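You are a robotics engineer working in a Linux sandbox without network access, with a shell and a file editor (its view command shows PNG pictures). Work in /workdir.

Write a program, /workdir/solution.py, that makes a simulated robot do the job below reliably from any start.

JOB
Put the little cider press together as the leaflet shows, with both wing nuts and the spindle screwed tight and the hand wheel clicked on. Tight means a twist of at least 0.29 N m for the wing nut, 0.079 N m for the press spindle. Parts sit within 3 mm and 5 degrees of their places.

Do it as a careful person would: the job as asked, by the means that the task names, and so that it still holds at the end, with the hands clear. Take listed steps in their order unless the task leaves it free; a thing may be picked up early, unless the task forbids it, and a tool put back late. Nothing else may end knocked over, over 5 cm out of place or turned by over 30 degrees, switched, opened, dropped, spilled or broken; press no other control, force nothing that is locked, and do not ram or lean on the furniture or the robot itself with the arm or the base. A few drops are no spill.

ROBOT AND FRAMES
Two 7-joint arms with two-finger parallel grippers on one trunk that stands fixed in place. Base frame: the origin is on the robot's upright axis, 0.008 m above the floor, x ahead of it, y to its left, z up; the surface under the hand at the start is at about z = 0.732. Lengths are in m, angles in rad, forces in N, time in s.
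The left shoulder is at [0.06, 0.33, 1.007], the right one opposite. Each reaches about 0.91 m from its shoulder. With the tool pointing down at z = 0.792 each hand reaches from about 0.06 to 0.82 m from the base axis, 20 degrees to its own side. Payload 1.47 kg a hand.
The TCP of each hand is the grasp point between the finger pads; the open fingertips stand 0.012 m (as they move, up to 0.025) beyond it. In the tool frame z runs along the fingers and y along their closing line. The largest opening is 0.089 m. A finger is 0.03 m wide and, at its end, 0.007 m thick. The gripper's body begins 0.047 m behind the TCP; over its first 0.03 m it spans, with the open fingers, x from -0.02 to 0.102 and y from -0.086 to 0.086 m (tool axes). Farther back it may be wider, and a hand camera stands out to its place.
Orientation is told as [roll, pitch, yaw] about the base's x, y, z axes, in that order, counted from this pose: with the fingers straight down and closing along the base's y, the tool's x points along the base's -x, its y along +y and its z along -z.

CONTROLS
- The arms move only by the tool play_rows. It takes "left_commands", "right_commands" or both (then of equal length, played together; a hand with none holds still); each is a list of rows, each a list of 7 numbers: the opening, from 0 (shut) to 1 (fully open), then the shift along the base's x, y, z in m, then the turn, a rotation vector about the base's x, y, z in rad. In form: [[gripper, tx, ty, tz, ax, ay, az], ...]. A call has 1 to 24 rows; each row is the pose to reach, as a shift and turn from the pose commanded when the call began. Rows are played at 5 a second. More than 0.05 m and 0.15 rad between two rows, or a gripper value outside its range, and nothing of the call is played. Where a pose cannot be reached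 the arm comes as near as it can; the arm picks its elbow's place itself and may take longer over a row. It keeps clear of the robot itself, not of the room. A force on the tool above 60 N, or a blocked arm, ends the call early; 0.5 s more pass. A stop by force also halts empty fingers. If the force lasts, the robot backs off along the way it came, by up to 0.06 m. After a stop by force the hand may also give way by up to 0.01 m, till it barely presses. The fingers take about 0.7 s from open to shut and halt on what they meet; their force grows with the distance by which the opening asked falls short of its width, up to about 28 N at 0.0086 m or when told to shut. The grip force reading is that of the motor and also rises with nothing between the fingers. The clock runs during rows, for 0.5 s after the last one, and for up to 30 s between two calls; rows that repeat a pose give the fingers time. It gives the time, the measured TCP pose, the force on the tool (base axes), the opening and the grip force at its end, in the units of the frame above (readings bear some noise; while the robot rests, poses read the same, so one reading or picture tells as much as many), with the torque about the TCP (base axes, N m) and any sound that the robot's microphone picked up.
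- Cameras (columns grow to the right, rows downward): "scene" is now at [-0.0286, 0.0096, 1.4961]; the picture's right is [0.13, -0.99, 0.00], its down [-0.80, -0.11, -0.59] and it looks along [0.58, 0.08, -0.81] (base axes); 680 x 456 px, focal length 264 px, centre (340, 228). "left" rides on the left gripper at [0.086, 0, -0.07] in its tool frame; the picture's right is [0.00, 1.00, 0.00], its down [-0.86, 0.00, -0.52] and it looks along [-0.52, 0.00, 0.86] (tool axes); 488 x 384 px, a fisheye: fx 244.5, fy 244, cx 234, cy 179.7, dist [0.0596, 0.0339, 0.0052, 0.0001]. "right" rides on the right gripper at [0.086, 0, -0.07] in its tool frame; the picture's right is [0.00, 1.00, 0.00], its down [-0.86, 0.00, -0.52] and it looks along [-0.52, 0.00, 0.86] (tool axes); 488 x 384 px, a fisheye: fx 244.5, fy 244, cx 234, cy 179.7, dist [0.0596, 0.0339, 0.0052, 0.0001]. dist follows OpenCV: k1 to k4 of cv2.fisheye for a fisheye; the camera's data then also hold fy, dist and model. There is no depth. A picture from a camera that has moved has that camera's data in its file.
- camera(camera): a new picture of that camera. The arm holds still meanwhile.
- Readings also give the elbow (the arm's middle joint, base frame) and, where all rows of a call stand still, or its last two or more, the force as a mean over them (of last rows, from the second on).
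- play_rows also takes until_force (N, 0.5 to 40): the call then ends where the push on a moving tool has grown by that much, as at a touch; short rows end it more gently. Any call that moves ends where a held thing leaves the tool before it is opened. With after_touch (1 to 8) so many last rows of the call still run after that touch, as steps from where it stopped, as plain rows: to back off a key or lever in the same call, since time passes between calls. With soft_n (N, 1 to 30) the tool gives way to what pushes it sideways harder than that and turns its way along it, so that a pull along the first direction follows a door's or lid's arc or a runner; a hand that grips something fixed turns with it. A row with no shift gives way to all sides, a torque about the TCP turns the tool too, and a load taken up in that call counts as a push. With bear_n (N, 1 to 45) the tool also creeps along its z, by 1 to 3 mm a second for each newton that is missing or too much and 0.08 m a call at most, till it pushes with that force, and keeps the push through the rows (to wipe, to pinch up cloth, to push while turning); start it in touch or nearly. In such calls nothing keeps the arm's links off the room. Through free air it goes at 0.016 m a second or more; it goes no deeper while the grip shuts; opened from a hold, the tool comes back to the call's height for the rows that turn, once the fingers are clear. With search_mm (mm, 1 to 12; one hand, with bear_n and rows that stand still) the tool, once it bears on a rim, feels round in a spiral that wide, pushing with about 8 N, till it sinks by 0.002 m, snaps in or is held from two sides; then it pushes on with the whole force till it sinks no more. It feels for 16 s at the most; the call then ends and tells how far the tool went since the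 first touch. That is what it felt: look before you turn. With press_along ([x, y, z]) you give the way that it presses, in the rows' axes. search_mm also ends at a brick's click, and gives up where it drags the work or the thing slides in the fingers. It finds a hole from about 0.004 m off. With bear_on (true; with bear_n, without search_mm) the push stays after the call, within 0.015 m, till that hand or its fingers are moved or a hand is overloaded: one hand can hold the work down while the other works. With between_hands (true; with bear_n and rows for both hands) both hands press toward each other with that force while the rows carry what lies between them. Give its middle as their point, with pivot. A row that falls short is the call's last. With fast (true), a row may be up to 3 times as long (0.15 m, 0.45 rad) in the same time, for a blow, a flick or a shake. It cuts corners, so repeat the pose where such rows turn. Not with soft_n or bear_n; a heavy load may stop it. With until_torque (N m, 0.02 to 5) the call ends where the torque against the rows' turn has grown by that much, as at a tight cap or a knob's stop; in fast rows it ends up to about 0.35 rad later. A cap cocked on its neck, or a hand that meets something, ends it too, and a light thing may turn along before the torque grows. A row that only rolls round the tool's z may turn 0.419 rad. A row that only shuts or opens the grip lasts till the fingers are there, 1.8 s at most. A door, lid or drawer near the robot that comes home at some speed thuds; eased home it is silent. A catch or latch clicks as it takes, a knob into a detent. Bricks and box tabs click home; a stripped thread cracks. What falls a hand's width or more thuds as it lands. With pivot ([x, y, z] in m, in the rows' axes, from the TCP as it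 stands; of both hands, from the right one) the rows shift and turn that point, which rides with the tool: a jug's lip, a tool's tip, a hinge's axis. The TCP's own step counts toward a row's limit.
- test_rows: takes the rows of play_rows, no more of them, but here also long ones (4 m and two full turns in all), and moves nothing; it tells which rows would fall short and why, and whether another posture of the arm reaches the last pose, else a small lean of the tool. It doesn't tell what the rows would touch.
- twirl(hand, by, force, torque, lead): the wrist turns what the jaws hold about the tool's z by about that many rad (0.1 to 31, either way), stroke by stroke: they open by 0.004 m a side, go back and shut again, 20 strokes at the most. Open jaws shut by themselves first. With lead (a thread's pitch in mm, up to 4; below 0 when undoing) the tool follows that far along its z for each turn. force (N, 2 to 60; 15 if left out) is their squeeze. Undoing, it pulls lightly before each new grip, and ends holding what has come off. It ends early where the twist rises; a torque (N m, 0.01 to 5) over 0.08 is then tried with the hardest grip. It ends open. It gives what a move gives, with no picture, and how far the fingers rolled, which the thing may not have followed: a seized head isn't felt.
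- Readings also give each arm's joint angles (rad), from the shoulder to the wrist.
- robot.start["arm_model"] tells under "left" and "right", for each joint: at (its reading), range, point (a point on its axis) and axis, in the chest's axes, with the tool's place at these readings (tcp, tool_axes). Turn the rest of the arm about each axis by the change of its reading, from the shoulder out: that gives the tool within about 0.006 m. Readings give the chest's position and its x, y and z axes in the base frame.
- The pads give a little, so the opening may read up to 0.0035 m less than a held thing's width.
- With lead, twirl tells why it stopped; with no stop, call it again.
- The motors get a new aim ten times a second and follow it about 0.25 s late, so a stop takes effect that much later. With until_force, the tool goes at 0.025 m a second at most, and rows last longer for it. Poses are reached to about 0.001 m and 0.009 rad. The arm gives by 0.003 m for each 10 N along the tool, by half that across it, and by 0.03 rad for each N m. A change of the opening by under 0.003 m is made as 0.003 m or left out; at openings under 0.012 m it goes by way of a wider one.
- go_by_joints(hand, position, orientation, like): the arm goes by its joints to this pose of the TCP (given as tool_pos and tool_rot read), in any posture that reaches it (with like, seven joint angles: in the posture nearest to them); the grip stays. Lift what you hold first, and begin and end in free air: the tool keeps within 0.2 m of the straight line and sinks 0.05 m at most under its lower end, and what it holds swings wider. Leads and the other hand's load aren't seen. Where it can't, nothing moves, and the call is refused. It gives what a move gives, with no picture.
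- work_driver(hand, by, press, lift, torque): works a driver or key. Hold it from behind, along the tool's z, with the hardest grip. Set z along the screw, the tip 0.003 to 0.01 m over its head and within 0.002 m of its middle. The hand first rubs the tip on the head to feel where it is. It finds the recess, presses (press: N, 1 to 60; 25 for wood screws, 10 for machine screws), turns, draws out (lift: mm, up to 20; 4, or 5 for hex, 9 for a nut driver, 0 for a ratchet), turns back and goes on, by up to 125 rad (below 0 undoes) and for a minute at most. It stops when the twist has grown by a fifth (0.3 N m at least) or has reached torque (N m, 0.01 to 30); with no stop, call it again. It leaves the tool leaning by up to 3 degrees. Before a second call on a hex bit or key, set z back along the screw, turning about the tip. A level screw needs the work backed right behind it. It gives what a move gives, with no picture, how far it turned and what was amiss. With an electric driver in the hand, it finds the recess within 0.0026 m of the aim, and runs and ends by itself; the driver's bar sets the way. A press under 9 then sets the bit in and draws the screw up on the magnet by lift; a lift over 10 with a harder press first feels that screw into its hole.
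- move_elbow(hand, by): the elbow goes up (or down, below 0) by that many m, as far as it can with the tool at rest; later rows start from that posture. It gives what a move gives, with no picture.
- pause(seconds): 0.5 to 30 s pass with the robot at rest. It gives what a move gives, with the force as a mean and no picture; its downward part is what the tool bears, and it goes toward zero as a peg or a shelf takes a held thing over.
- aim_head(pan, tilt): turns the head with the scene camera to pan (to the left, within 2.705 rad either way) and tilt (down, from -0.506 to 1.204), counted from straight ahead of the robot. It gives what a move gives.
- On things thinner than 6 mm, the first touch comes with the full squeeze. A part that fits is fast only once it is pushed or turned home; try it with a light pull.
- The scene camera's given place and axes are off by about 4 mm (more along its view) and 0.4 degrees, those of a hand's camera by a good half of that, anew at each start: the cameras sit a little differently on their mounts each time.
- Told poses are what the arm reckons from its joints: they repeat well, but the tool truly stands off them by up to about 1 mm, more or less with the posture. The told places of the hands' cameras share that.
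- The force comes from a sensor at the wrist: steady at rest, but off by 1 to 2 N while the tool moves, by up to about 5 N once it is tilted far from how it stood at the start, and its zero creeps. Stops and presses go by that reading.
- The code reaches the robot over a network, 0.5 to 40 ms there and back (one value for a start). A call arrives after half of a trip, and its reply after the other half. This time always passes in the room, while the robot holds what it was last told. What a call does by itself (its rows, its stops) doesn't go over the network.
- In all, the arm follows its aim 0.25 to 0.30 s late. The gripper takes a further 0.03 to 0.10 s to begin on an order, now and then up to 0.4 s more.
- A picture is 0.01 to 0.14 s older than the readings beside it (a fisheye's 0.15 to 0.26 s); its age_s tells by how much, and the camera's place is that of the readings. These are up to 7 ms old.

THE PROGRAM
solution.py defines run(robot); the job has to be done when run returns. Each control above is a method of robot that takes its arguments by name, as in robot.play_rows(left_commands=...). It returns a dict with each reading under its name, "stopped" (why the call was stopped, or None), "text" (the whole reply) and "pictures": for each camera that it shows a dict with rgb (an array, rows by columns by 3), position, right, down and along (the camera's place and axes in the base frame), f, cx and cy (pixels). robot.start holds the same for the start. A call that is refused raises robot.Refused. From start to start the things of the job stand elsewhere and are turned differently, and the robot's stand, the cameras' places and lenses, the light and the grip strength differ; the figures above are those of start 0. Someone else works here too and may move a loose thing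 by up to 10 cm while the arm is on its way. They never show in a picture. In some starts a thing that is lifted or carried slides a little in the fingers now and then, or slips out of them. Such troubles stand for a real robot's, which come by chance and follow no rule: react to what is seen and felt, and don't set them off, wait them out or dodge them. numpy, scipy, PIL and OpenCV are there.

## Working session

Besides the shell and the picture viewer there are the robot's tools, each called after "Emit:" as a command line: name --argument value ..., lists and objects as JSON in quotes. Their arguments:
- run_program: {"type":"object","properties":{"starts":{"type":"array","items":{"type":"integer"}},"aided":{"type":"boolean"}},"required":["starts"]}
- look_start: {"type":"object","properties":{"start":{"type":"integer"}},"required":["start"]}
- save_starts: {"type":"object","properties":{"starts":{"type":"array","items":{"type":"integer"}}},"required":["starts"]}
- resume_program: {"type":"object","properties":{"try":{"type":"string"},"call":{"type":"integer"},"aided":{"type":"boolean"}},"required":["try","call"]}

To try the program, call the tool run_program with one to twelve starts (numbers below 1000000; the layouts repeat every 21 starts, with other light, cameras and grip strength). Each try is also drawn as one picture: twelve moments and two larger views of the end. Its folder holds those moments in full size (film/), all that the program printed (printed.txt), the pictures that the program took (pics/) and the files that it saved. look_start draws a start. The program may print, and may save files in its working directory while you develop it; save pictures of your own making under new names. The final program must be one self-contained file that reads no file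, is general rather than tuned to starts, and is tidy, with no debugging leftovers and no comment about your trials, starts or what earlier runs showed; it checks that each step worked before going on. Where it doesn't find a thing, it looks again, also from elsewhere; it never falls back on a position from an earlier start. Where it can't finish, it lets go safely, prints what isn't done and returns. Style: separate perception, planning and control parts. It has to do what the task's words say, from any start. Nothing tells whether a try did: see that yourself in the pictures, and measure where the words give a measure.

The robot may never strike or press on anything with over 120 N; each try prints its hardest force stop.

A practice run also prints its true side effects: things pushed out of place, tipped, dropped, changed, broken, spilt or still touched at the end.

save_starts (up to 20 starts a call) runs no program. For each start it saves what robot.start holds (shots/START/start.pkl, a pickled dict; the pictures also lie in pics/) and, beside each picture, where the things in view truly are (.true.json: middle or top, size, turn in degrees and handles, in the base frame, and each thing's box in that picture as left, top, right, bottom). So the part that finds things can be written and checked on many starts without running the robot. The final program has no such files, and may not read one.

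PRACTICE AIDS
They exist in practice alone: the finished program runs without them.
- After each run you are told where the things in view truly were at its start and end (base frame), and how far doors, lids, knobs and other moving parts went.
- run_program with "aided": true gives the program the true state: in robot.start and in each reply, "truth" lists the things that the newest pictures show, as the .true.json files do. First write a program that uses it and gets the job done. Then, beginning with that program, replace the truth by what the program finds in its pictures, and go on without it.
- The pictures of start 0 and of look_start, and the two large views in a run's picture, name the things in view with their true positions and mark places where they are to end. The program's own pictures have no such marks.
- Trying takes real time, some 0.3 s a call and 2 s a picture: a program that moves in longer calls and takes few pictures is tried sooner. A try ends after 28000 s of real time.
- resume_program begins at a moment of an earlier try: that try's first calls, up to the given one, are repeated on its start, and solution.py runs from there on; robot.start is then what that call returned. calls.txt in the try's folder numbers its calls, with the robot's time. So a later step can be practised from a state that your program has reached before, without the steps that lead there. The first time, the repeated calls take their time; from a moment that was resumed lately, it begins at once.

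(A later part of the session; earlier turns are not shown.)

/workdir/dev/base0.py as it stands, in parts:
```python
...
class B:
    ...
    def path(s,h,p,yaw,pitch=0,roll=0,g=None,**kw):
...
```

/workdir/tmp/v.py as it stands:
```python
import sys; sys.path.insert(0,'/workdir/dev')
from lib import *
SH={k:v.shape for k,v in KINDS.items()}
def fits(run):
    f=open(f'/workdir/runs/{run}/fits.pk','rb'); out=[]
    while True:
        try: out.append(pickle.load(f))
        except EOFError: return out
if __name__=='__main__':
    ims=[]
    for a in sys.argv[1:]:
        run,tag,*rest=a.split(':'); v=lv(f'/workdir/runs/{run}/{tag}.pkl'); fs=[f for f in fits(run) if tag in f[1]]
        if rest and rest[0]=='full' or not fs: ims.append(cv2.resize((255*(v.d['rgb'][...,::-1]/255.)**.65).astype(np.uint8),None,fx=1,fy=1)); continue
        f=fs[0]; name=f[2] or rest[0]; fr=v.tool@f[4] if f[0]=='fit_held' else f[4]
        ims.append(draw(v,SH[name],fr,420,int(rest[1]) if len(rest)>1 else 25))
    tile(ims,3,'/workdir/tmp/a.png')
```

```bash
cd /workdir && grep -n -B1 -A8 "^class Trouble\|^class Surprise\|^class Loss\|^class Shortfall" src/*.py | head -70; cat dev/build.py; head -40 src/10_geometry.py
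```

```text
src/10_geometry.py-23-
src/10_geometry.py:24:class Trouble(Exception):
src/10_geometry.py-25-    """A step did not work out; whoever catches it may try again, at a cost to their patience."""
src/10_geometry.py-26-
src/10_geometry.py-27-    cost = 1
src/10_geometry.py-28-
src/10_geometry.py-29-
src/10_geometry.py:30:class Loss(Trouble):
src/10_geometry.py-31-    """The trouble that a search of the whole table has not turned up a part."""
src/10_geometry.py-32-
src/10_geometry.py-33-    cost = 5
src/10_geometry.py-34-
src/10_geometry.py-35-
src/10_geometry.py:36:class Shortfall(Trouble):
src/10_geometry.py-37-    """The trouble that an arm does not get to where it should go."""
src/10_geometry.py-38-
src/10_geometry.py-39-
src/10_geometry.py:40:class Surprise(Trouble):
src/10_geometry.py-41-    """A trouble which suggests that things no longer stand as they were seen."""
src/10_geometry.py-42-
src/10_geometry.py-43-
src/10_geometry.py-44-# ======================================================================================
src/10_geometry.py-45-# Geometry
src/10_geometry.py-46-# ======================================================================================
src/10_geometry.py-47-
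src/10_geometry.py-48-def norm(v):
import glob,sys
def source(): return ''.join(open(f).read() for f in sorted(glob.glob('/workdir/src/*.py'))).rstrip('\n')+'\n'
if __name__=='__main__':
    s=source()
    for f in sys.argv[1:]: s+='\n\n'+open(f).read()
    open('/workdir/solution.py','w').write(s)
    compile(s,'solution.py','exec')
"""Puts the little cider press together.

Sections: geometry, models of the parts, perception, planning, control, and the job itself.
Lengths are in m and angles in rad; a pose is a 4 x 4 matrix in the robot's base frame.
"""
import contextlib
import copy
import functools
import itertools
import math

import cv2
import numpy as np
from scipy import ndimage
from scipy.spatial import ConvexHull, KDTree
from scipy.spatial.transform import Rotation

MM = 0.001
PI = math.pi
X, Y, Z = np.eye(3)
SAME = np.eye(4)


class Trouble(Exception):
    """A step did not work out; whoever catches it may try again, at a cost to their patience."""

    cost = 1


class Loss(Trouble):
    """The trouble that a search of the whole table has not turned up a part."""

    cost = 5


class Shortfall(Trouble):
    """The trouble that an arm does not get to where it should go."""


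class Surprise(Trouble):
```

```bash
cd /workdir && python3 dev/build.py && awk 'length>120' solution.py | wc -l && wc -l solution.py && cat > tmp/unused.py <<'EOF'
import ast,re,collections
s=open('/workdir/solution.py').read()
t=ast.parse(s)
names=set()
for n in ast.walk(t):
    if isinstance(n,(ast.FunctionDef,ast.ClassDef)): names.add(n.name)
    if isinstance(n,ast.Assign):
        for tg in n.targets:
            for m in ast.walk(tg):
                if isinstance(m,ast.Name): names.add(m.id)
                if isinstance(m,ast.Attribute): names.add(m.attr)
    if isinstance(n,(ast.Import,ast.ImportFrom)):
        for a in n.names: names.add(a.asname or a.name)
    if isinstance(n,ast.arg): names.add(n.arg)
c=collections.Counter(re.findall(r'\w+',s))
print(sorted(n for n in names if c[n]<2))
EOF
python3 tmp/unused.py; grep -n "print(\|open(\|truth\|pickle" solution.py; cp solution.py tmp/solution_050.py; rm -rf tmp/src_050; cp -r src tmp/src_050
```

```text
0
2695 solution.py
[]
1720:def footprint(shape, frame):
1735:    outline = footprint(thing.shape, thing.frame)
1736:    gaps = {other: gap(outline, footprint(other.shape, other.frame))
1766:    outlines = [footprint(*item) for item in layout.placed([thing])] + list(keep_clear)
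1772:        outline = footprint(thing.shape, place)
1814:    outlines = [(thing, footprint(thing.shape, thing.frame)) for thing in layout.things]
1815:    here, best = footprint(shape, now), None
1820:        there, soon = footprint(shape, place), footprint(shape, moved(now, (place - now)[:3, 3] * 0.2))
2675:                print(f"Trouble: {new_trouble}.")
2691:        print("The hands could not be withdrawn.")
2693:        print("Not done: " + "; ".join(dict.fromkeys(label for label, _ in steps)) + ".")
2695:        print("The cider press is put together.")
```

Emit:
run_program --starts '[170,171,172,173,174,175,176,177,178,179,180,181]'

```text
start 170: the program ran to its end; ended at 2293 s after 1105 calls; force stops 0; side effects: none; picture: runs/050_start170/film.png
truly, at the start (base frame, m): press pan middle [0.628, 0.007, 0.848], turned -83.0 degrees; oak stave middle [0.672, 0.403, 0.802], turned -85.0 degrees; oak stave middle [0.727, 0.407, 0.802], turned -85.0 degrees; oak stave middle [0.675, 0.361, 0.802], turned -85.0 degrees; oak stave middle [0.731, 0.365, 0.802], turned -85.0 degrees; oak stave middle [0.679, 0.319, 0.802], turned -85.0 degrees; oak stave middle [0.734, 0.324, 0.802], turned -85.0 degrees; oak stave middle [0.682, 0.277, 0.802], turned -85.0 degrees; oak stave middle [0.738, 0.282, 0.802], turned -85.0 degrees; oak stave middle [0.685, 0.235, 0.802], turned -85.0 degrees; oak stave middle [0.741, 0.24, 0.802], turned -85.0 degrees; oak stave middle [0.689, 0.193, 0.802], turned -85.0 degrees; oak stave middle [0.745, 0.198, 0.802], turned -85.0 degrees; drain plate middle [0.456, 0.429, 0.752], turned 179.0 degrees; basket hoop middle [0.502, 0.236, 0.752], turned 83.0 degrees; press ram middle [0.674, -0.19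, 0.801], turned -177.0 degrees
truly, at the end (base frame, m): press pan middle [0.498, 0.018, 0.848], turned -81.0 degrees; oak stave middle [0.516, 0.085, 0.822], turned -96.0 degrees; oak stave middle [0.562, -0.019, 0.822], turned -36.0 degrees; oak stave middle [0.482, 0.081, 0.822], turned -66.0 degrees; oak stave middle [0.47, -0.034, 0.822], turned -126.0 degrees; oak stave middle [0.502, -0.046, 0.822], turned -96.0 degrees; oak stave middle [0.443, 0.026, 0.822], turned -5.0 degrees; oak stave middle [0.536, -0.04, 0.822], turned -66.0 degrees; oak stave middle [0.569, 0.046, 0.822], turned -156.0 degrees; oak stave middle [0.455, 0.059, 0.822], turned 144.0 degrees; oak stave middle [0.449, -0.007, 0.822], turned -156.0 degrees; oak stave middle [0.548, 0.074, 0.822], turned -126.0 degrees; oak stave middle [0.574, 0.013, 0.822], turned 174.0 degrees; basket hoop middle [0.509, 0.02, 0.864], turned 107.0 degrees; press ram middle [0.509, 0.02, 0.837], turned -168.0 degrees; press crossbar middle [0.509, 0.021, 0.931], turned -81.0 degrees
Trouble: the plate is not where it was.
Trouble: the nut has slipped out of the fingers.
The cider press is put together.

start 171: the program ran to its end; ended at 2260 s after 1083 calls; force stops 0; side effects: none; picture: runs/050_start171/film.png
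truly, at the start (base frame, m): press pan middle [0.631, -0.021, 0.851], turned -85.0 degrees; oak stave middle [0.661, 0.362, 0.805], turned -83.0 degrees; oak stave middle [0.716, 0.369, 0.805], turned -83.0 degrees; oak stave middle [0.666, 0.32, 0.805], turned -83.0 degrees; oak stave middle [0.721, 0.327, 0.805], turned -83.0 degrees; oak stave middle [0.671, 0.278, 0.805], turned -83.0 degrees; oak stave middle [0.727, 0.285, 0.805], turned -83.0 degrees; oak stave middle [0.676, 0.237, 0.805], turned -83.0 degrees; oak stave middle [0.732, 0.244, 0.805], turned -83.0 degrees; oak stave middle [0.682, 0.195, 0.805], turned -83.0 degrees; oak stave middle [0.737, 0.202, 0.805], turned -83.0 degrees; oak stave middle [0.687, 0.153, 0.805], turned -83.0 degrees; oak stave middle [0.743, 0.16, 0.805], turned -83.0 degrees; drain plate middle [0.502, 0.4, 0.755], turned 27.0 degrees; basket hoop middle [0.536, 0.203, 0.755], turned -90.0 degrees; press ram middle [0.728, -0.227, 0.804], turned -91.0 degrees
truly, at the end (base frame, m): press pan middle [0.494, -0.011, 0.851], turned -83.0 degrees; oak stave middle [0.482, 0.052, 0.825], turned -68.0 degrees; oak stave middle [0.465, -0.061, 0.825], turned -129.0 degrees; oak stave middle [0.516, 0.056, 0.825], turned -98.0 degrees; oak stave middle [0.557, -0.05, 0.825], turned -38.0 degrees; oak stave middle [0.496, -0.075, 0.825], turned -98.0 degrees; oak stave middle [0.44, 0.0, 0.825], turned -8.0 degrees; oak stave middle [0.531, -0.071, 0.825], turned -68.0 degrees; oak stave middle [0.567, 0.014, 0.825], turned -158.0 degrees; oak stave middle [0.454, 0.032, 0.825], turned 141.0 degrees; oak stave middle [0.445, -0.034, 0.825], turned -158.0 degrees; oak stave middle [0.547, 0.042, 0.825], turned -128.0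 degrees; oak stave middle [0.572, -0.019, 0.825], turned -8.0 degrees; basket hoop middle [0.506, -0.01, 0.867], turned -99.0 degrees; press ram middle [0.506, -0.009, 0.84], turned -82.0 degrees; press crossbar middle [0.505, -0.01, 0.934], turned 97.0 degrees
Trouble: the beam has slipped out of the fingers.
Trouble: the nut has slipped out of the fingers.
Trouble: the wheel has slipped out of the fingers.
Trouble: the wheel is not where it was.
The cider press is put together.

start 172: the program ran to its end; ended at 2046 s after 1002 calls; force stops 0; side effects: none; picture: runs/050_start172/film.png
truly, at the start (base frame, m): press pan middle [0.639, 0.069, 0.849], turned -90.0 degrees; oak stave middle [0.63, 0.466, 0.803], turned -70.0 degrees; oak stave middle [0.683, 0.485, 0.803], turned -70.0 degrees; oak stave middle [0.645, 0.426, 0.803], turned -70.0 degrees; oak stave middle [0.697, 0.445, 0.803], turned -70.0 degrees; oak stave middle [0.659, 0.387, 0.803], turned -70.0 degrees; oak stave middle [0.711, 0.406, 0.803], turned -70.0 degrees; oak stave middle [0.673, 0.347, 0.803], turned -70.0 degrees; oak stave middle [0.726, 0.366, 0.803], turned -70.0 degrees; oak stave middle [0.687, 0.308, 0.803], turned -70.0 degrees; oak stave middle [0.74, 0.327, 0.803], turned -70.0 degrees; oak stave middle [0.701, 0.268, 0.803], turned -70.0 degrees; oak stave middle [0.754, 0.287, 0.803], turned -70.0 degrees; drain plate middle [0.403, 0.537, 0.753], turned -102.0 degrees; basket hoop middle [0.495, 0.36, 0.753], turned 105.0 degrees; press ram middle [0.622, -0.158, 0.802], turned -93.0 degrees
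truly, at the end (base frame, m): press pan middle [0.461, 0.04, 0.849], turned -87.0 degrees; oak stave middle [0.452, 0.104, 0.823], turned -72.0 degrees; oak stave middle [0.516, 0.09, 0.823], turned -132.0 degrees; oak stave middle [0.486, 0.106, 0.823], turned -102.0 degrees; oak stave middle [0.522, -0.003, 0.823], turned -42.0 degrees; oak stave middle [0.459, -0.024, 0.823], turned -102.0 degrees; oak stave middle [0.408, 0.054, 0.823], turned -12.0 degrees; oak stave middle [0.493, -0.022, 0.823], turned -72.0 degrees; oak stave middle [0.535, 0.061, 0.823], turned 18.0 degrees; oak stave middle [0.424, 0.085, 0.823], turned 139.0 degrees; oak stave middle [0.41, 0.021, 0.823], turned -161.0 degrees; oak stave middle [0.429, -0.008, 0.823], turned -132.0 degrees; oak stave middle [0.537, 0.028, 0.823], turned -12.0 degrees; basket hoop middle [0.472, 0.041, 0.865], turned 93.0 degrees; press ram middle [0.473, 0.042, 0.838], turned -90.0 degrees; press crossbar middle [0.473, 0.041, 0.932], turned -87.0 degrees
The cider press is put together.

start 173: the program ran to its end; ended at 1806 s after 873 calls; force stops 0; side effects: none; picture: runs/050_start173/film.png
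truly, at the start (base frame, m): press pan middle [0.653, 0.019, 0.84], turned -82.0 degrees; oak stave middle [0.629, 0.418, 0.794], turned -67.0 degrees; oak stave middle [0.681, 0.44, 0.794], turned -67.0 degrees; oak stave middle [0.646, 0.379, 0.794], turned -67.0 degrees; oak stave middle [0.697, 0.401, 0.794], turned -67.0 degrees; oak stave middle [0.662, 0.34, 0.794], turned -67.0 degrees; oak stave middle [0.714, 0.362, 0.794], turned -67.0 degrees; oak stave middle [0.678, 0.302, 0.794], turned -67.0 degrees; oak stave middle [0.73, 0.323, 0.794], turned -67.0 degrees; oak stave middle [0.695, 0.263, 0.794], turned -67.0 degrees; oak stave middle [0.746, 0.285, 0.794], turned -67.0 degrees; oak stave middle [0.711, 0.224, 0.794], turned -67.0 degrees; oak stave middle [0.762, 0.246, 0.794], turned -67.0 degrees; drain plate middle [0.361, 0.418, 0.744], turned 26.0 degrees; basket hoop middle [0.393, 0.194, 0.744], turned 97.0 degrees; press ram middle [0.717, -0.175, 0.793], turned -80.0 degrees
truly, at the end (base frame, m): press pan middle [0.543, 0.038, 0.84], turned -81.0 degrees; oak stave middle [0.527, 0.1, 0.814], turned -66.0 degrees; oak stave middle [0.501, 0.078, 0.814], turned -36.0 degrees; oak stave middle [0.561, 0.105, 0.814], turned -96.0 degrees; oak stave middle [0.515, -0.013, 0.814], turned -126.0 degrees; oak stave middle [0.548, -0.026, 0.814], turned -96.0 degrees; oak stave middle [0.607, 0.001, 0.814], turned -36.0 degrees; oak stave middle [0.581, -0.02, 0.814], turned -66.0 degrees; oak stave middle [0.615, 0.066, 0.814], turned 24.0 degrees; oak stave middle [0.593, 0.093, 0.814], turned -126.0 degrees; oak stave middle [0.494, 0.013, 0.814], turned -156.0 degrees; oak stave middle [0.489, 0.047, 0.814], turned -6.0 degrees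; oak stave middle [0.62, 0.033, 0.814], turned -6.0 degrees; basket hoop middle [0.555, 0.039, 0.856], turned 92.0 degrees; press ram middle [0.554, 0.04, 0.829], turned -80.0 degrees; press crossbar middle [0.554, 0.039, 0.923], turned 99.0 degrees
Trouble: the ram is not where it was.
The cider press is put together.

start 174: the program ran to its end; ended at 1936 s after 937 calls; force stops 0; side effects: none; picture: runs/050_start174/film.png
truly, at the start (base frame, m): press pan middle [0.577, 0.092, 0.841], turned -93.0 degrees; oak stave middle [0.732, 0.464, 0.795], turned -97.0 degrees; oak stave middle [0.787, 0.456, 0.795], turned -97.0 degrees; oak stave middle [0.726, 0.422, 0.795], turned -97.0 degrees; oak stave middle [0.782, 0.415, 0.795], turned -97.0 degrees; oak stave middle [0.721, 0.38, 0.795], turned -97.0 degrees; oak stave middle [0.777, 0.373, 0.795], turned -97.0 degrees; oak stave middle [0.716, 0.339, 0.795], turned -97.0 degrees; oak stave middle [0.771, 0.331, 0.795], turned -97.0 degrees; oak stave middle [0.711, 0.297, 0.795], turned -97.0 degrees; oak stave middle [0.766, 0.29, 0.795], turned -97.0 degrees; oak stave middle [0.705, 0.255, 0.795], turned -97.0 degrees; oak stave middle [0.761, 0.248, 0.795], turned -97.0 degrees; drain plate middle [0.624, 0.574, 0.745], turned -79.0 degrees; basket hoop middle [0.497, 0.341, 0.745], turned -111.0 degrees; press ram middle [0.596, -0.128, 0.794], turned -87.0 degrees
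truly, at the end (base frame, m): press pan middle [0.465, 0.05, 0.841], turned -92.0 degrees; oak stave middle [0.525, 0.094, 0.815], turned -138.0 degrees; oak stave middle [0.539, 0.029, 0.815], turned -17.0 degrees; oak stave middle [0.432, 0.098, 0.815], turned 133.0 degrees; oak stave middle [0.412, 0.035, 0.815], turned -167.0 degrees; oak stave middle [0.491, -0.015, 0.815], turned 103.0 degrees; oak stave middle [0.54, 0.063, 0.815], turned -167.0 degrees; oak stave middle [0.457, -0.013, 0.815], turned -107.0 degrees; oak stave middle [0.413, 0.069, 0.815], turned -17.0 degrees; oak stave middle [0.496, 0.112, 0.815], turned -107.0 degrees; oak stave middle [0.521, 0.001, 0.815], turned 133.0 degrees; oak stave middle [0.462, 0.113, 0.815], turned -77.0 degrees; oak stave middle [0.428, 0.005, 0.815], turned -137.0 degrees; drain plate middle [0.477, 0.049, 0.775], turned -81.0 degrees; basket hoop middle [0.476, 0.05, 0.857], turned -128.0 degrees; press ram middle [0.476, 0.05, 0.83], turned -89.0 degrees
The cider press is put together.

start 175: the program ran to its end; ended at 1965 s after 943 calls; force stops 0; side effects: none; picture: runs/050_start175/film.png
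truly, at the start (base frame, m): press pan middle [0.601, 0.14, 0.848], turned -87.0 degrees; oak stave middle [0.68, 0.531, 0.802], turned -96.0 degrees; oak stave middle [0.735, 0.525, 0.802], turned -96.0 degrees; oak stave middle [0.675, 0.489, 0.802], turned -96.0 degrees; oak stave middle [0.731, 0.483, 0.802], turned -96.0 degrees; oak stave middle [0.67, 0.448, 0.802], turned -96.0 degrees; oak stave middle [0.726, 0.442, 0.802], turned -96.0 degrees; oak stave middle [0.666, 0.406, 0.802], turned -96.0 degrees; oak stave middle [0.721, 0.4, 0.802], turned -96.0 degrees; oak stave middle [0.661, 0.364, 0.802], turned -96.0 degrees; oak stave middle [0.717, 0.358, 0.802], turned -96.0 degrees; oak stave middle [0.656, 0.323, 0.802], turned -96.0 degrees; oak stave middle [0.712, 0.316, 0.802], turned -96.0 degrees; drain plate middle [0.522, 0.624, 0.752], turned -9.0 degrees; basket hoop middle [0.497, 0.401, 0.752], turned -55.0 degrees; press ram middle [0.634, -0.059, 0.801], turned -92.0 degrees
truly, at the end (base frame, m): press pan middle [0.432, 0.075, 0.848], turned -90.0 degrees; oak stave middle [0.49, 0.121, 0.822], turned -135.0 degrees; oak stave middle [0.508, 0.057, 0.822], turned -15.0 degrees; oak stave middle [0.397, 0.121, 0.822], turned 135.0 degrees; oak stave middle [0.379, 0.058, 0.822], turned -165.0 degrees; oak stave middle [0.461, 0.011, 0.822], turned -75.0 degrees; oak stave middle [0.508, 0.092, 0.822], turned 15.0 degrees; oak stave middle [0.427, 0.011, 0.822], turned -105.0 degrees; oak stave middle [0.38, 0.092, 0.822], turned -15.0 degrees; oak stave middle [0.461, 0.138, 0.822], turned -105.0 degrees; oak stave middle [0.491, 0.028, 0.822], turned -45.0 degrees; oak stave middle [0.427, 0.138, 0.822], turned -75.0 degrees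; oak stave middle [0.397, 0.029, 0.822], turned -135.0 degrees; drain plate middle [0.445, 0.076, 0.782], turned -9.0 degrees; basket hoop middle [0.444, 0.074, 0.864], turned -69.0 degrees; press ram middle [0.444, 0.075, 0.837], turned -92.0 degrees
Trouble: the beam is not where it was.
The cider press is put together.

start 176: the program ran to its end; ended at 1860 s after 902 calls; force stops 0; side effects: none; picture: runs/050_start176/film.png
truly, at the start (base frame, m): press pan middle [0.509, -0.037, 0.851], turned 86.0 degrees; oak stave middle [0.706, 0.342, 0.805], turned -97.0 degrees; oak stave middle [0.761, 0.336, 0.805], turned -97.0 degrees; oak stave middle [0.701, 0.301, 0.805], turned -97.0 degrees; oak stave middle [0.756, 0.294, 0.805], turned -97.0 degrees; oak stave middle [0.696, 0.259, 0.805], turned -97.0 degrees; oak stave middle [0.752, 0.252, 0.805], turned -97.0 degrees; oak stave middle [0.691, 0.217, 0.805], turned -97.0 degrees; oak stave middle [0.747, 0.211, 0.805], turned -97.0 degrees; oak stave middle [0.686, 0.175, 0.805], turned -97.0 degrees; oak stave middle [0.742, 0.169, 0.805], turned -97.0 degrees; oak stave middle [0.682, 0.134, 0.805], turned -97.0 degrees; oak stave middle [0.737, 0.127, 0.805], turned -97.0 degrees; drain plate middle [0.435, 0.396, 0.755], turned -81.0 degrees; basket hoop middle [0.526, 0.204, 0.755], turned -92.0 degrees; press ram middle [0.609, -0.243, 0.804], turned -93.0 degrees
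truly, at the end (base frame, m): press pan middle [0.509, -0.037, 0.851], turned 87.0 degrees; oak stave middle [0.453, 0.013, 0.825], turned 132.0 degrees; oak stave middle [0.433, -0.049, 0.825], turned -168.0 degrees; oak stave middle [0.477, -0.099, 0.825], turned -108.0 degrees; oak stave middle [0.435, -0.015, 0.825], turned -18.0 degrees; oak stave middle [0.485, 0.028, 0.825], turned -79.0 degrees; oak stave middle [0.448, -0.08, 0.825], turned -139.0 degrees; oak stave middle [0.519, 0.026, 0.825], turned -108.0 degrees; oak stave middle [0.542, -0.086, 0.825], turned 132.0 degrees; oak stave middle [0.511, -0.101, 0.825], turned 101.0 degrees; oak stave middle [0.562, -0.023, 0.825], turned 11.0 degrees; oak stave middle [0.547, 0.008, 0.825], turned -139.0 degrees; oak stave middle [0.561, -0.057, 0.825], turned -18.0 degrees; drain plate middle [0.498, -0.037, 0.785], turned -87.0 degrees; basket hoop middle [0.497, -0.036, 0.867], turned -80.0 degrees; press ram middle [0.497, -0.036, 0.84], turned -96.0 degrees
Trouble: the plate is not where it was.
The cider press is put together.

start 177: the program ran to its end; ended at 1918 s after 915 calls; force stops 0; side effects: none; picture: runs/050_start177/film.png
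truly, at the start (base frame, m): press pan middle [0.607, 0.048, 0.838], turned -85.0 degrees; oak stave middle [0.674, 0.478, 0.792], turned -91.0 degrees; oak stave middle [0.73, 0.478, 0.792], turned -91.0 degrees; oak stave middle [0.673, 0.436, 0.792], turned -91.0 degrees; oak stave middle [0.729, 0.436, 0.792], turned -91.0 degrees; oak stave middle [0.673, 0.394, 0.792], turned -91.0 degrees; oak stave middle [0.729, 0.394, 0.792], turned -91.0 degrees; oak stave middle [0.672, 0.352, 0.792], turned -91.0 degrees; oak stave middle [0.728, 0.352, 0.792], turned -91.0 degrees; oak stave middle [0.671, 0.31, 0.792], turned -91.0 degrees; oak stave middle [0.727, 0.31, 0.792], turned -91.0 degrees; oak stave middle [0.671, 0.268, 0.792], turned -91.0 degrees; oak stave middle [0.727, 0.268, 0.792], turned -91.0 degrees; drain plate middle [0.362, 0.476, 0.742], turned -66.0 degrees; basket hoop middle [0.469, 0.292, 0.742], turned -179.0 degrees; press ram middle [0.644, -0.147, 0.791], turned -83.0 degrees
truly, at the end (base frame, m): press pan middle [0.497, 0.013, 0.838], turned -86.0 degrees; oak stave middle [0.552, 0.063, 0.812], turned -131.0 degrees; oak stave middle [0.573, 0.001, 0.812], turned -11.0 degrees; oak stave middle [0.459, 0.057, 0.812], turned 139.0 degrees; oak stave middle [0.446, -0.007, 0.812], turned -161.0 degrees; oak stave middle [0.53, -0.048, 0.812], turned -71.0 degrees; oak stave middle [0.572, 0.035, 0.812], turned -161.0 degrees; oak stave middle [0.522, 0.078, 0.812], turned -101.0 degrees; oak stave middle [0.559, -0.03, 0.812], turned -41.0 degrees; oak stave middle [0.487, 0.076, 0.812], turned -71.0 degrees; oak stave middle [0.466, -0.036, 0.812], turned -131.0 degrees; oak stave middle [0.497, -0.051, 0.812], turned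 -101.0 degrees; oak stave middle [0.444, 0.026, 0.812], turned -11.0 degrees; drain plate middle [0.509, 0.014, 0.772], turned -107.0 degrees; basket hoop middle [0.509, 0.014, 0.854], turned 177.0 degrees; press ram middle [0.509, 0.014, 0.827], turned -79.0 degrees
Trouble: the fingers did not get hold of the hoop.
The cider press is put together.

start 178: the program ran to its end; ended at 1901 s after 913 calls; force stops 0; side effects: none; picture: runs/050_start178/film.png
truly, at the start (base frame, m): press pan middle [0.585, 0.089, 0.842], turned -93.0 degrees; oak stave middle [0.673, 0.478, 0.796], turned -93.0 degrees; oak stave middle [0.729, 0.475, 0.796], turned -93.0 degrees; oak stave middle [0.671, 0.436, 0.796], turned -93.0 degrees; oak stave middle [0.727, 0.433, 0.796], turned -93.0 degrees; oak stave middle [0.669, 0.394, 0.796], turned -93.0 degrees; oak stave middle [0.725, 0.391, 0.796], turned -93.0 degrees; oak stave middle [0.667, 0.352, 0.796], turned -93.0 degrees; oak stave middle [0.723, 0.349, 0.796], turned -93.0 degrees; oak stave middle [0.665, 0.31, 0.796], turned -93.0 degrees; oak stave middle [0.721, 0.307, 0.796], turned -93.0 degrees; oak stave middle [0.663, 0.268, 0.796], turned -93.0 degrees; oak stave middle [0.719, 0.265, 0.796], turned -93.0 degrees; drain plate middle [0.544, 0.519, 0.746], turned 159.0 degrees; basket hoop middle [0.532, 0.324, 0.746], turned -90.0 degrees; press ram middle [0.378, -0.192, 0.795], turned 63.0 degrees
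truly, at the end (base frame, m): press pan middle [0.5, 0.024, 0.842], turned -91.0 degrees; oak stave middle [0.56, 0.069, 0.816], turned -137.0 degrees; oak stave middle [0.576, 0.005, 0.816], turned -16.0 degrees; oak stave middle [0.467, 0.072, 0.816], turned 133.0 degrees; oak stave middle [0.448, 0.009, 0.816], turned -166.0 degrees; oak stave middle [0.528, -0.04, 0.816], turned -77.0 degrees; oak stave middle [0.576, 0.039, 0.816], turned -167.0 degrees; oak stave middle [0.493, -0.039, 0.816], turned -107.0 degrees; oak stave middle [0.448, 0.042, 0.816], turned -16.0 degrees; oak stave middle [0.497, 0.088, 0.816], turned -77.0 degrees; oak stave middle [0.464, -0.022, 0.816], turned -136.0 degrees; oak stave middle [0.531, 0.087, 0.816], turned -107.0 degrees; oak stave middle [0.557, -0.023, 0.816], turned -47.0 degrees; basket hoop middle [0.512, 0.024, 0.858], turned -77.0 degrees; press ram middle [0.512, 0.023, 0.831], turned 61.0 degrees; press crossbar middle [0.512, 0.024, 0.925], turned -91.0 degrees
The cider press is put together.

start 179: the program ran to its end; ended at 2186 s after 1099 calls; force stops 0; side effects: none; picture: runs/050_start179/film.png
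truly, at the start (base frame, m): press pan middle [0.672, 0.052, 0.856], turned -91.0 degrees; oak stave middle [0.64, 0.467, 0.81], turned -74.0 degrees; oak stave middle [0.694, 0.482, 0.81], turned -74.0 degrees; oak stave middle [0.651, 0.426, 0.81], turned -74.0 degrees; oak stave middle [0.705, 0.442, 0.81], turned -74.0 degrees; oak stave middle [0.663, 0.386, 0.81], turned -74.0 degrees; oak stave middle [0.717, 0.401, 0.81], turned -74.0 degrees; oak stave middle [0.675, 0.346, 0.81], turned -74.0 degrees; oak stave middle [0.728, 0.361, 0.81], turned -74.0 degrees; oak stave middle [0.686, 0.305, 0.81], turned -74.0 degrees; oak stave middle [0.74, 0.321, 0.81], turned -74.0 degrees; oak stave middle [0.698, 0.265, 0.81], turned -74.0 degrees; oak stave middle [0.751, 0.28, 0.81], turned -74.0 degrees; drain plate middle [0.478, 0.49, 0.76], turned -110.0 degrees; basket hoop middle [0.492, 0.288, 0.76], turned -8.0 degrees; press ram middle [0.677, -0.172, 0.809], turned -84.0 degrees
truly, at the end (base frame, m): press pan middle [0.455, 0.046, 0.856], turned -90.0 degrees; oak stave middle [0.448, 0.11, 0.83], turned -75.0 degrees; oak stave middle [0.419, 0.0, 0.83], turned -135.0 degrees; oak stave middle [0.483, 0.11, 0.83], turned -105.0 degrees; oak stave middle [0.513, 0.0, 0.83], turned -45.0 degrees; oak stave middle [0.449, -0.018, 0.83], turned -105.0 degrees; oak stave middle [0.402, 0.063, 0.83], turned -14.0 degrees; oak stave middle [0.483, -0.017, 0.83], turned -75.0 degrees; oak stave middle [0.53, 0.064, 0.83], turned 15.0 degrees; oak stave middle [0.419, 0.092, 0.83], turned -45.0 degrees; oak stave middle [0.402, 0.03, 0.83], turned -165.0 degrees; oak stave middle [0.513, 0.093, 0.83], turned -135.0 degrees; oak stave middle [0.53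, 0.029, 0.83], turned -15.0 degrees; basket hoop middle [0.466, 0.047, 0.872], turned -22.0 degrees; press ram middle [0.466, 0.046, 0.845], turned -84.0 degrees; press crossbar middle [0.467, 0.046, 0.939], turned -90.0 degrees
Trouble: the plate is not where it was.
Trouble: the plate has slipped out of the fingers.
Trouble: the beam has slipped out of the fingers.
The cider press is put together.

start 180: the program ran to its end; ended at 1840 s after 874 calls; force stops 0; side effects: none; picture: runs/050_start180/film.png
truly, at the start (base frame, m): press pan middle [0.683, 0.095, 0.842], turned -83.0 degrees; oak stave middle [0.688, 0.487, 0.796], turned -81.0 degrees; oak stave middle [0.743, 0.495, 0.796], turned -81.0 degrees; oak stave middle [0.695, 0.445, 0.796], turned -81.0 degrees; oak stave middle [0.75, 0.454, 0.796], turned -81.0 degrees; oak stave middle [0.701, 0.404, 0.796], turned -81.0 degrees; oak stave middle [0.757, 0.413, 0.796], turned -81.0 degrees; oak stave middle [0.708, 0.362, 0.796], turned -81.0 degrees; oak stave middle [0.763, 0.371, 0.796], turned -81.0 degrees; oak stave middle [0.715, 0.321, 0.796], turned -81.0 degrees; oak stave middle [0.77, 0.33, 0.796], turned -81.0 degrees; oak stave middle [0.721, 0.279, 0.796], turned -81.0 degrees; oak stave middle [0.777, 0.288, 0.796], turned -81.0 degrees; drain plate middle [0.475, 0.541, 0.746], turned -10.0 degrees; basket hoop middle [0.557, 0.365, 0.747], turned -78.0 degrees; press ram middle [0.715, -0.108, 0.795], turned -76.0 degrees
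truly, at the end (base frame, m): press pan middle [0.449, 0.057, 0.842], turned -84.0 degrees; oak stave middle [0.45, -0.006, 0.816], turned -99.0 degrees; oak stave middle [0.396, 0.069, 0.816], turned -10.0 degrees; oak stave middle [0.438, 0.12, 0.816], turned -69.0 degrees; oak stave middle [0.419, 0.008, 0.816], turned -129.0 degrees; oak stave middle [0.472, 0.124, 0.816], turned -99.0 degrees; oak stave middle [0.512, 0.017, 0.816], turned 141.0 degrees; oak stave middle [0.484, -0.003, 0.816], turned 111.0 degrees; oak stave middle [0.522, 0.081, 0.816], turned -159.0 degrees; oak stave middle [0.41, 0.1, 0.816], turned -40.0 degrees; oak stave middle [0.399, 0.036, 0.816], turned -159.0 degrees; oak stave middle [0.503, 0.11, 0.816], turned -129.0 degrees; oak stave middle [0.526, 0.048, 0.816], turned 171.0 degrees; drain plate middle [0.462, 0.059, 0.776], turned -4.0 degrees; basket hoop middle [0.462, 0.058, 0.859], turned -86.0 degrees; press ram middle [0.461, 0.059, 0.831], turned -71.0 degrees
The cider press is put together.

start 181: the program ran to its end; ended at 1894 s after 938 calls; force stops 0; side effects: none; picture: runs/050_start181/film.png
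truly, at the start (base frame, m): press pan middle [0.615, 0.051, 0.852], turned 107.0 degrees; oak stave middle [0.647, 0.486, 0.806], turned -73.0 degrees; oak stave middle [0.7, 0.501, 0.806], turned -73.0 degrees; oak stave middle [0.659, 0.445, 0.806], turned -73.0 degrees; oak stave middle [0.712, 0.461, 0.806], turned -73.0 degrees; oak stave middle [0.671, 0.405, 0.806], turned -73.0 degrees; oak stave middle [0.724, 0.421, 0.806], turned -73.0 degrees; oak stave middle [0.683, 0.365, 0.806], turned -73.0 degrees; oak stave middle [0.736, 0.381, 0.806], turned -73.0 degrees; oak stave middle [0.694, 0.325, 0.806], turned -73.0 degrees; oak stave middle [0.748, 0.34, 0.806], turned -73.0 degrees; oak stave middle [0.706, 0.284, 0.806], turned -73.0 degrees; oak stave middle [0.76, 0.3, 0.806], turned -73.0 degrees; drain plate middle [0.392, 0.418, 0.756], turned -145.0 degrees; basket hoop middle [0.556, 0.278, 0.757], turned -79.0 degrees; press ram middle [0.717, -0.149, 0.805], turned -76.0 degrees
truly, at the end (base frame, m): press pan middle [0.505, 0.037, 0.852], turned 108.0 degrees; oak stave middle [0.458, 0.089, 0.826], turned -57.0 degrees; oak stave middle [0.465, -0.024, 0.826], turned -118.0 degrees; oak stave middle [0.491, 0.1, 0.826], turned -87.0 degrees; oak stave middle [0.553, 0.004, 0.826], turned -27.0 degrees; oak stave middle [0.498, -0.032, 0.826], turned -88.0 degrees; oak stave middle [0.429, 0.03, 0.826], turned 3.0 degrees; oak stave middle [0.53, -0.021, 0.826], turned -58.0 degrees; oak stave middle [0.55, 0.069, 0.826], turned -147.0 degrees; oak stave middle [0.436, 0.064, 0.826], turned 153.0 degrees; oak stave middle [0.439, -0.001, 0.826], turned -147.0 degrees; oak stave middle [0.525, 0.093, 0.826], turned -117.0 degrees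; oak stave middle [0.56, 0.037, 0.826], turned 3.0 degrees; basket hoop middle [0.494, 0.035, 0.869], turned -75.0 degrees; press ram middle [0.494, 0.033, 0.841], turned -89.0 degrees; press crossbar middle [0.494, 0.034, 0.935], turned 108.0 degrees
Trouble: the fingers met something on their way to the spindle.
The cider press is put together.
```

```bash
cd /workdir && ls runs/050_start170 runs/050_start170/film | head -40; cat tmp/t7.py; cat tmp/t36.py
```

```text
runs/050_start170:
calls.txt
film
film.png
pics
printed.txt
solution.py

runs/050_start170/film:
00_0s.png
01_83s.png
02_142s.png
03_239s.png
04_373s.png
05_577s.png
06_794s.png
07_1040s.png
08_1287s.png
09_1588s.png
10_1957s.png
11_2293s.png
import sys; sys.path.insert(0,'/workdir/tmp'); sys.path.insert(0,'/workdir/dev')
from v import *
import re
for run in sys.argv[1:]:
    run=run.split('/')[-1]
    steps=[(int(m[1]),m[2]) for m in re.finditer(r'== #(\d+) (.*?) t=',open(f'/workdir/runs/{run}/printed.txt').read())]
    last={}; out=[]
    for f in sorted(glob.glob(f'/workdir/runs/{run}/v*.pkl')):
        T=pickle.load(open(f,'rb'))['truth']; n=int(f[-9:-5])
        t=[t for t in T or [] if t['name']=='press pan']
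        if not t: continue
        t=t[0]; a=np.radians(t['yaw']); P=flat(np.array([*t['centre'][:2],t['foot_top_z'][0]])+0.0115*bearing(a+PI/2),a)
        lab=[(i,l) for i,(c,l) in enumerate(steps) if c<n][-1]
        for t in T:
            c=carry(inverse(P),t['centre'])
            if t['name']=='oak stave' and norm(c[:2])<.08 and c[2]<.086:
                k=round((np.degrees(heading(c))-15)/30)%12; st=t['tilt']>=2
                if st!=last.get(k,(False,))[0]: out.append(f"[{f[-9:-4]} step{lab[0]}{lab[1].split()[-1]} slot{k}{'' if k in last else '*'} r{norm(c[:2])*1000:.1f} t{t['tilt']}]")
                last[k]=(st,norm(c[:2])*1000,t['tilt'])
    print(run,*out,'END',[(k,round(v[1],1),v[2]) for k,v in last.items() if v[0]])
import sys; sys.path.insert(0,'/workdir/tmp'); sys.path.insert(0,'/workdir/dev')
from t16 import *
run,a,b=sys.argv[1:4]
p0=None
for r in recs(f'/workdir/runs/{run}/calls.pk'):
    if int(a)<=r[0]<=int(b):
        if p0 is None: p0=r[4][:3,3].copy()
        rows=[v for k,v in r[3].items() if k.endswith('commands')]
        rows=rows[0] if rows else [[0]*7]
        print(r[0],'n%d'%len(rows),'cmd',(np.array(rows[-1][1:4])*1000).round(1),np.array(rows[-1][4:]).round(2).tolist(),[k for k in r[3] if not k.endswith('commands')],'->',((r[4][:3,3]-p0)*1000).round(1),'tilt %.1f'%np.degrees(angle_between(r[4][:3,2],-Z)),'F',r[6],'Tz %.0f'%(r[7][2]*100),'w %.1f'%(r[8]*1000),'j',r[5][[2,4,5,6]].round(2).tolist(),'stop' if r[9] else '')
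```

View /workdir/runs/050_start171/film.png

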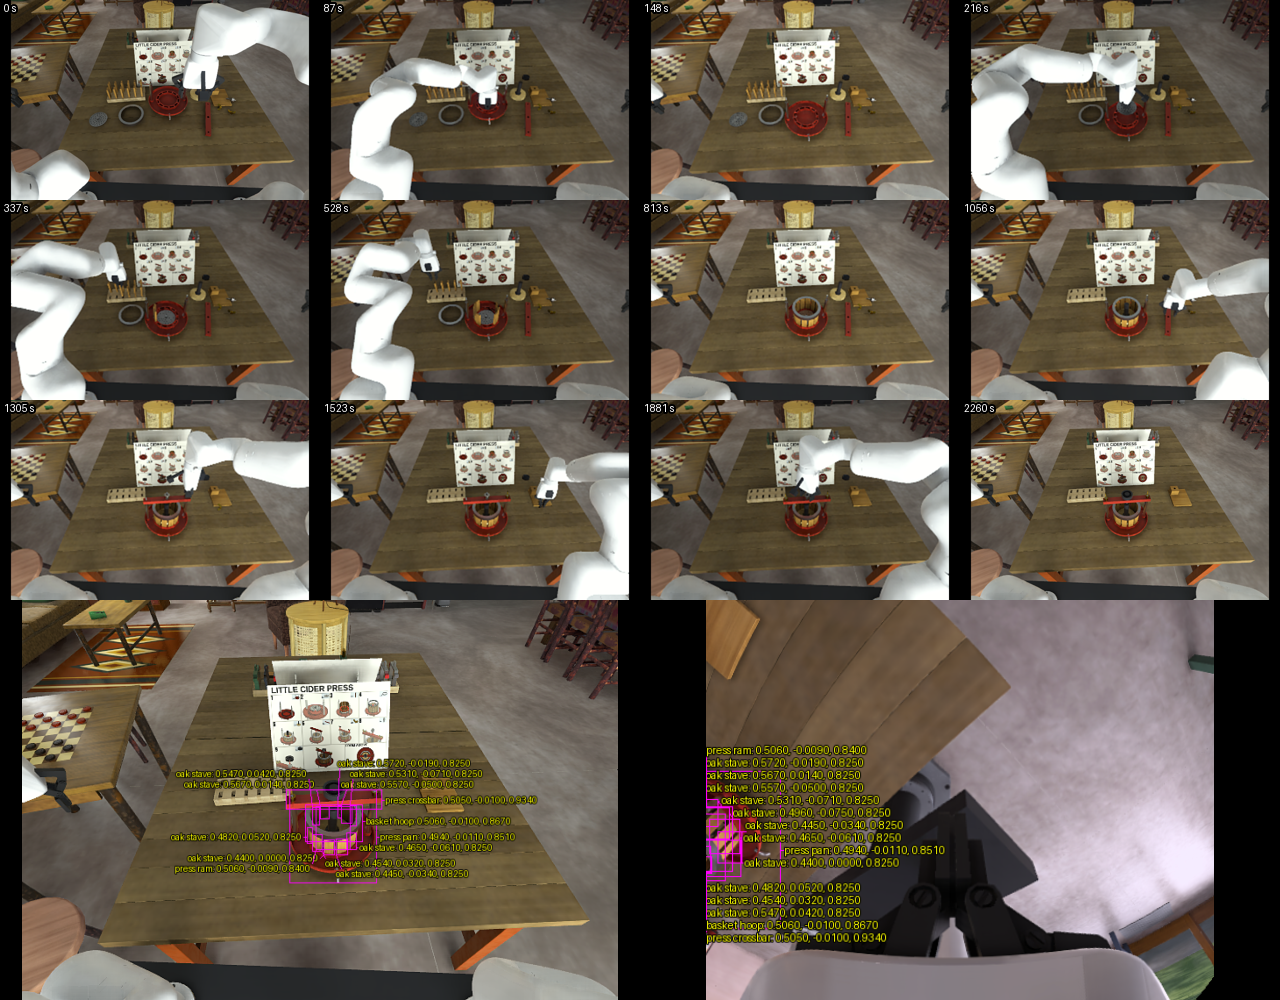

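```bash
cd /workdir && cat > tmp/end050.py <<'EOF'
import numpy as np
D={
170:"498 18 -81|516 85 562 -19 482 81 470 -34 502 -46 443 26 536 -40 569 46 455 59 449 -7 548 74 574 13|509 20 509 20 509 21",
171:"494 -11 -83|482 52 465 -61 516 56 557 -50 496 -75 440 0 531 -71 567 14 454 32 445 -34 547 42 572 -19|506 -10 506 -9 505 -10",
172:"461 40 -87|452 104 516 90 486 106 522 -3 459 -24 408 54 493 -22 535 61 424 85 410 21 429 -8 537 28|472 41 473 42 473 41",
173:"543 38 -81|527 100 501 78 561 105 515 -13 548 -26 607 1 581 -20 615 66 593 93 494 13 489 47 620 33|555 39 554 40 554 39",
174:"465 50 -92|525 94 539 29 432 98 412 35 491 -15 540 63 457 -13 413 69 496 112 521 1 462 113 428 5|477 49 476 50 476 50",
175:"432 75 -90|490 121 508 57 397 121 379 58 461 11 508 92 427 11 380 92 461 138 491 28 427 138 397 29|445 76 444 74 444 75",
176:"509 -37 87|453 13 433 -49 477 -99 435 -15 485 28 448 -80 519 26 542 -86 511 -101 562 -23 547 8 561 -57|498 -37 497 -36 497 -36",
177:"497 13 -86|552 63 573 1 459 57 446 -7 530 -48 572 35 522 78 559 -30 487 76 466 -36 497 -51 444 26|509 14 509 14 509 14",
178:"500 24 -91|560 69 576 5 467 72 448 9 528 -40 576 39 493 -39 448 42 497 88 464 -22 531 87 557 -23|512 24 512 23 512 24",
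179:"455 46 -90|448 110 419 0 483 110 513 0 449 -18 402 63 483 -17 530 64 419 92 402 30 513 93 530 29|466 47 466 46 467 46",
180:"449 57 -84|450 -6 396 69 438 120 419 8 472 124 512 17 484 -3 522 81 410 100 399 36 503 110 526 48|462 59 462 58 461 59",
181:"505 37 108|458 89 465 -24 491 100 553 4 498 -32 429 30 530 -21 550 69 436 64 439 -1 525 93 560 37|494 35 494 33 494 34"}
for k,s in D.items():
    p,st,o=[np.array(x.split(),float) for x in s.split('|')]
    a=np.radians(p[2]+90); c=p[:2]+11.5*np.array([np.cos(a),np.sin(a)])
    st=st.reshape(-1,2)-c; r=np.hypot(*st.T)
    print(k,'stave r %.1f..%.1f'%(r.min(),r.max()),'others off',np.hypot(*(o.reshape(-1,2)-c).T).round(1))
EOF
python3 tmp/end050.py; tail -25 runs/050_start171/calls.txt | cut -c1-220; ls runs/050_start171/pics | tail -8
```

```text
170 stave r 65.0..67.0 others off [0.4 0.4 1.3]
171 stave r 65.2..67.2 others off [0.7 0.8 0.6]
172 stave r 65.2..66.8 others off [0.6 1.5 0.7]
173 stave r 65.4..66.1 others off [1.  0.4 0.9]
174 stave r 64.9..66.4 others off [0.8 0.6 0.6]
175 stave r 65.1..67.0 others off [1.8 1.1 0.5]
176 stave r 65.6..66.7 others off [0.8 0.7 0.7]
177 stave r 65.4..67.0 others off [0.6 0.6 0.6]
178 stave r 65.2..67.2 others off [0.5 0.9 0.5]
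179 stave r 65.1..66.7 others off [1.1 0.5 0.5]
180 stave r 65.0..67.0 others off [1.8 1.6 1. ]
181 stave r 64.4..67.1 others off [1.6 0.5 0.6]
1059 2209.9 s play_rows
1060 2211.7 s play_rows
1061 2212.8 s play_rows
1062 2217.8 s play_rows
1063 2217.9 s camera
1064 2219.3 s play_rows
1065 2220.3 s play_rows
1066 2221.3 s play_rows
1067 2224.9 s play_rows
1068 2226.5 s play_rows
1069 2227.7 s play_rows
1070 2229.6 s play_rows
1071 2231.1 s play_rows
1072 2231.1 s camera
1073 2234.7 s play_rows
1074 2234.8 s camera
1075 2238.4 s play_rows
1076 2241.1 s play_rows
1077 2244.1 s play_rows
1078 2247.0 s play_rows
1079 2250.0 s play_rows
1080 2252.9 s play_rows
1081 2254.3 s play_rows
1082 2255.7 s play_rows
1083 2260.5 s play_rows
869_right.json
869_right.png
943_right.json
943_right.png
945_right.json
945_right.png
948_right.json
948_right.png
```

```bash
cd /workdir && cat > tmp/last.py <<'EOF'
import sys,glob,cv2,numpy as np,os
ims=[]
for d in sorted(glob.glob(f'/workdir/runs/{sys.argv[1]}')):
    fs=sorted(glob.glob(d+'/pics/*.png'),key=lambda f:int(os.path.basename(f).split('_')[0]))
    im=cv2.imread(fs[int(sys.argv[2]) if len(sys.argv)>2 else -1])[30:330,64:404]
    im=cv2.resize(im,None,fx=1.35,fy=1.35,interpolation=cv2.INTER_CUBIC)
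    cv2.putText(im,d.split('start')[-1],(5,20),0,.7,(0,255,255),2); ims.append(im)
while len(ims)%4: ims.append(ims[0]*0)
cv2.imwrite('/workdir/tmp/a.png',np.vstack([np.hstack(ims[i:i+4]) for i in range(0,len(ims),4)]))
EOF
python3 tmp/last.py '050_*'
```

```text
(no output)
```

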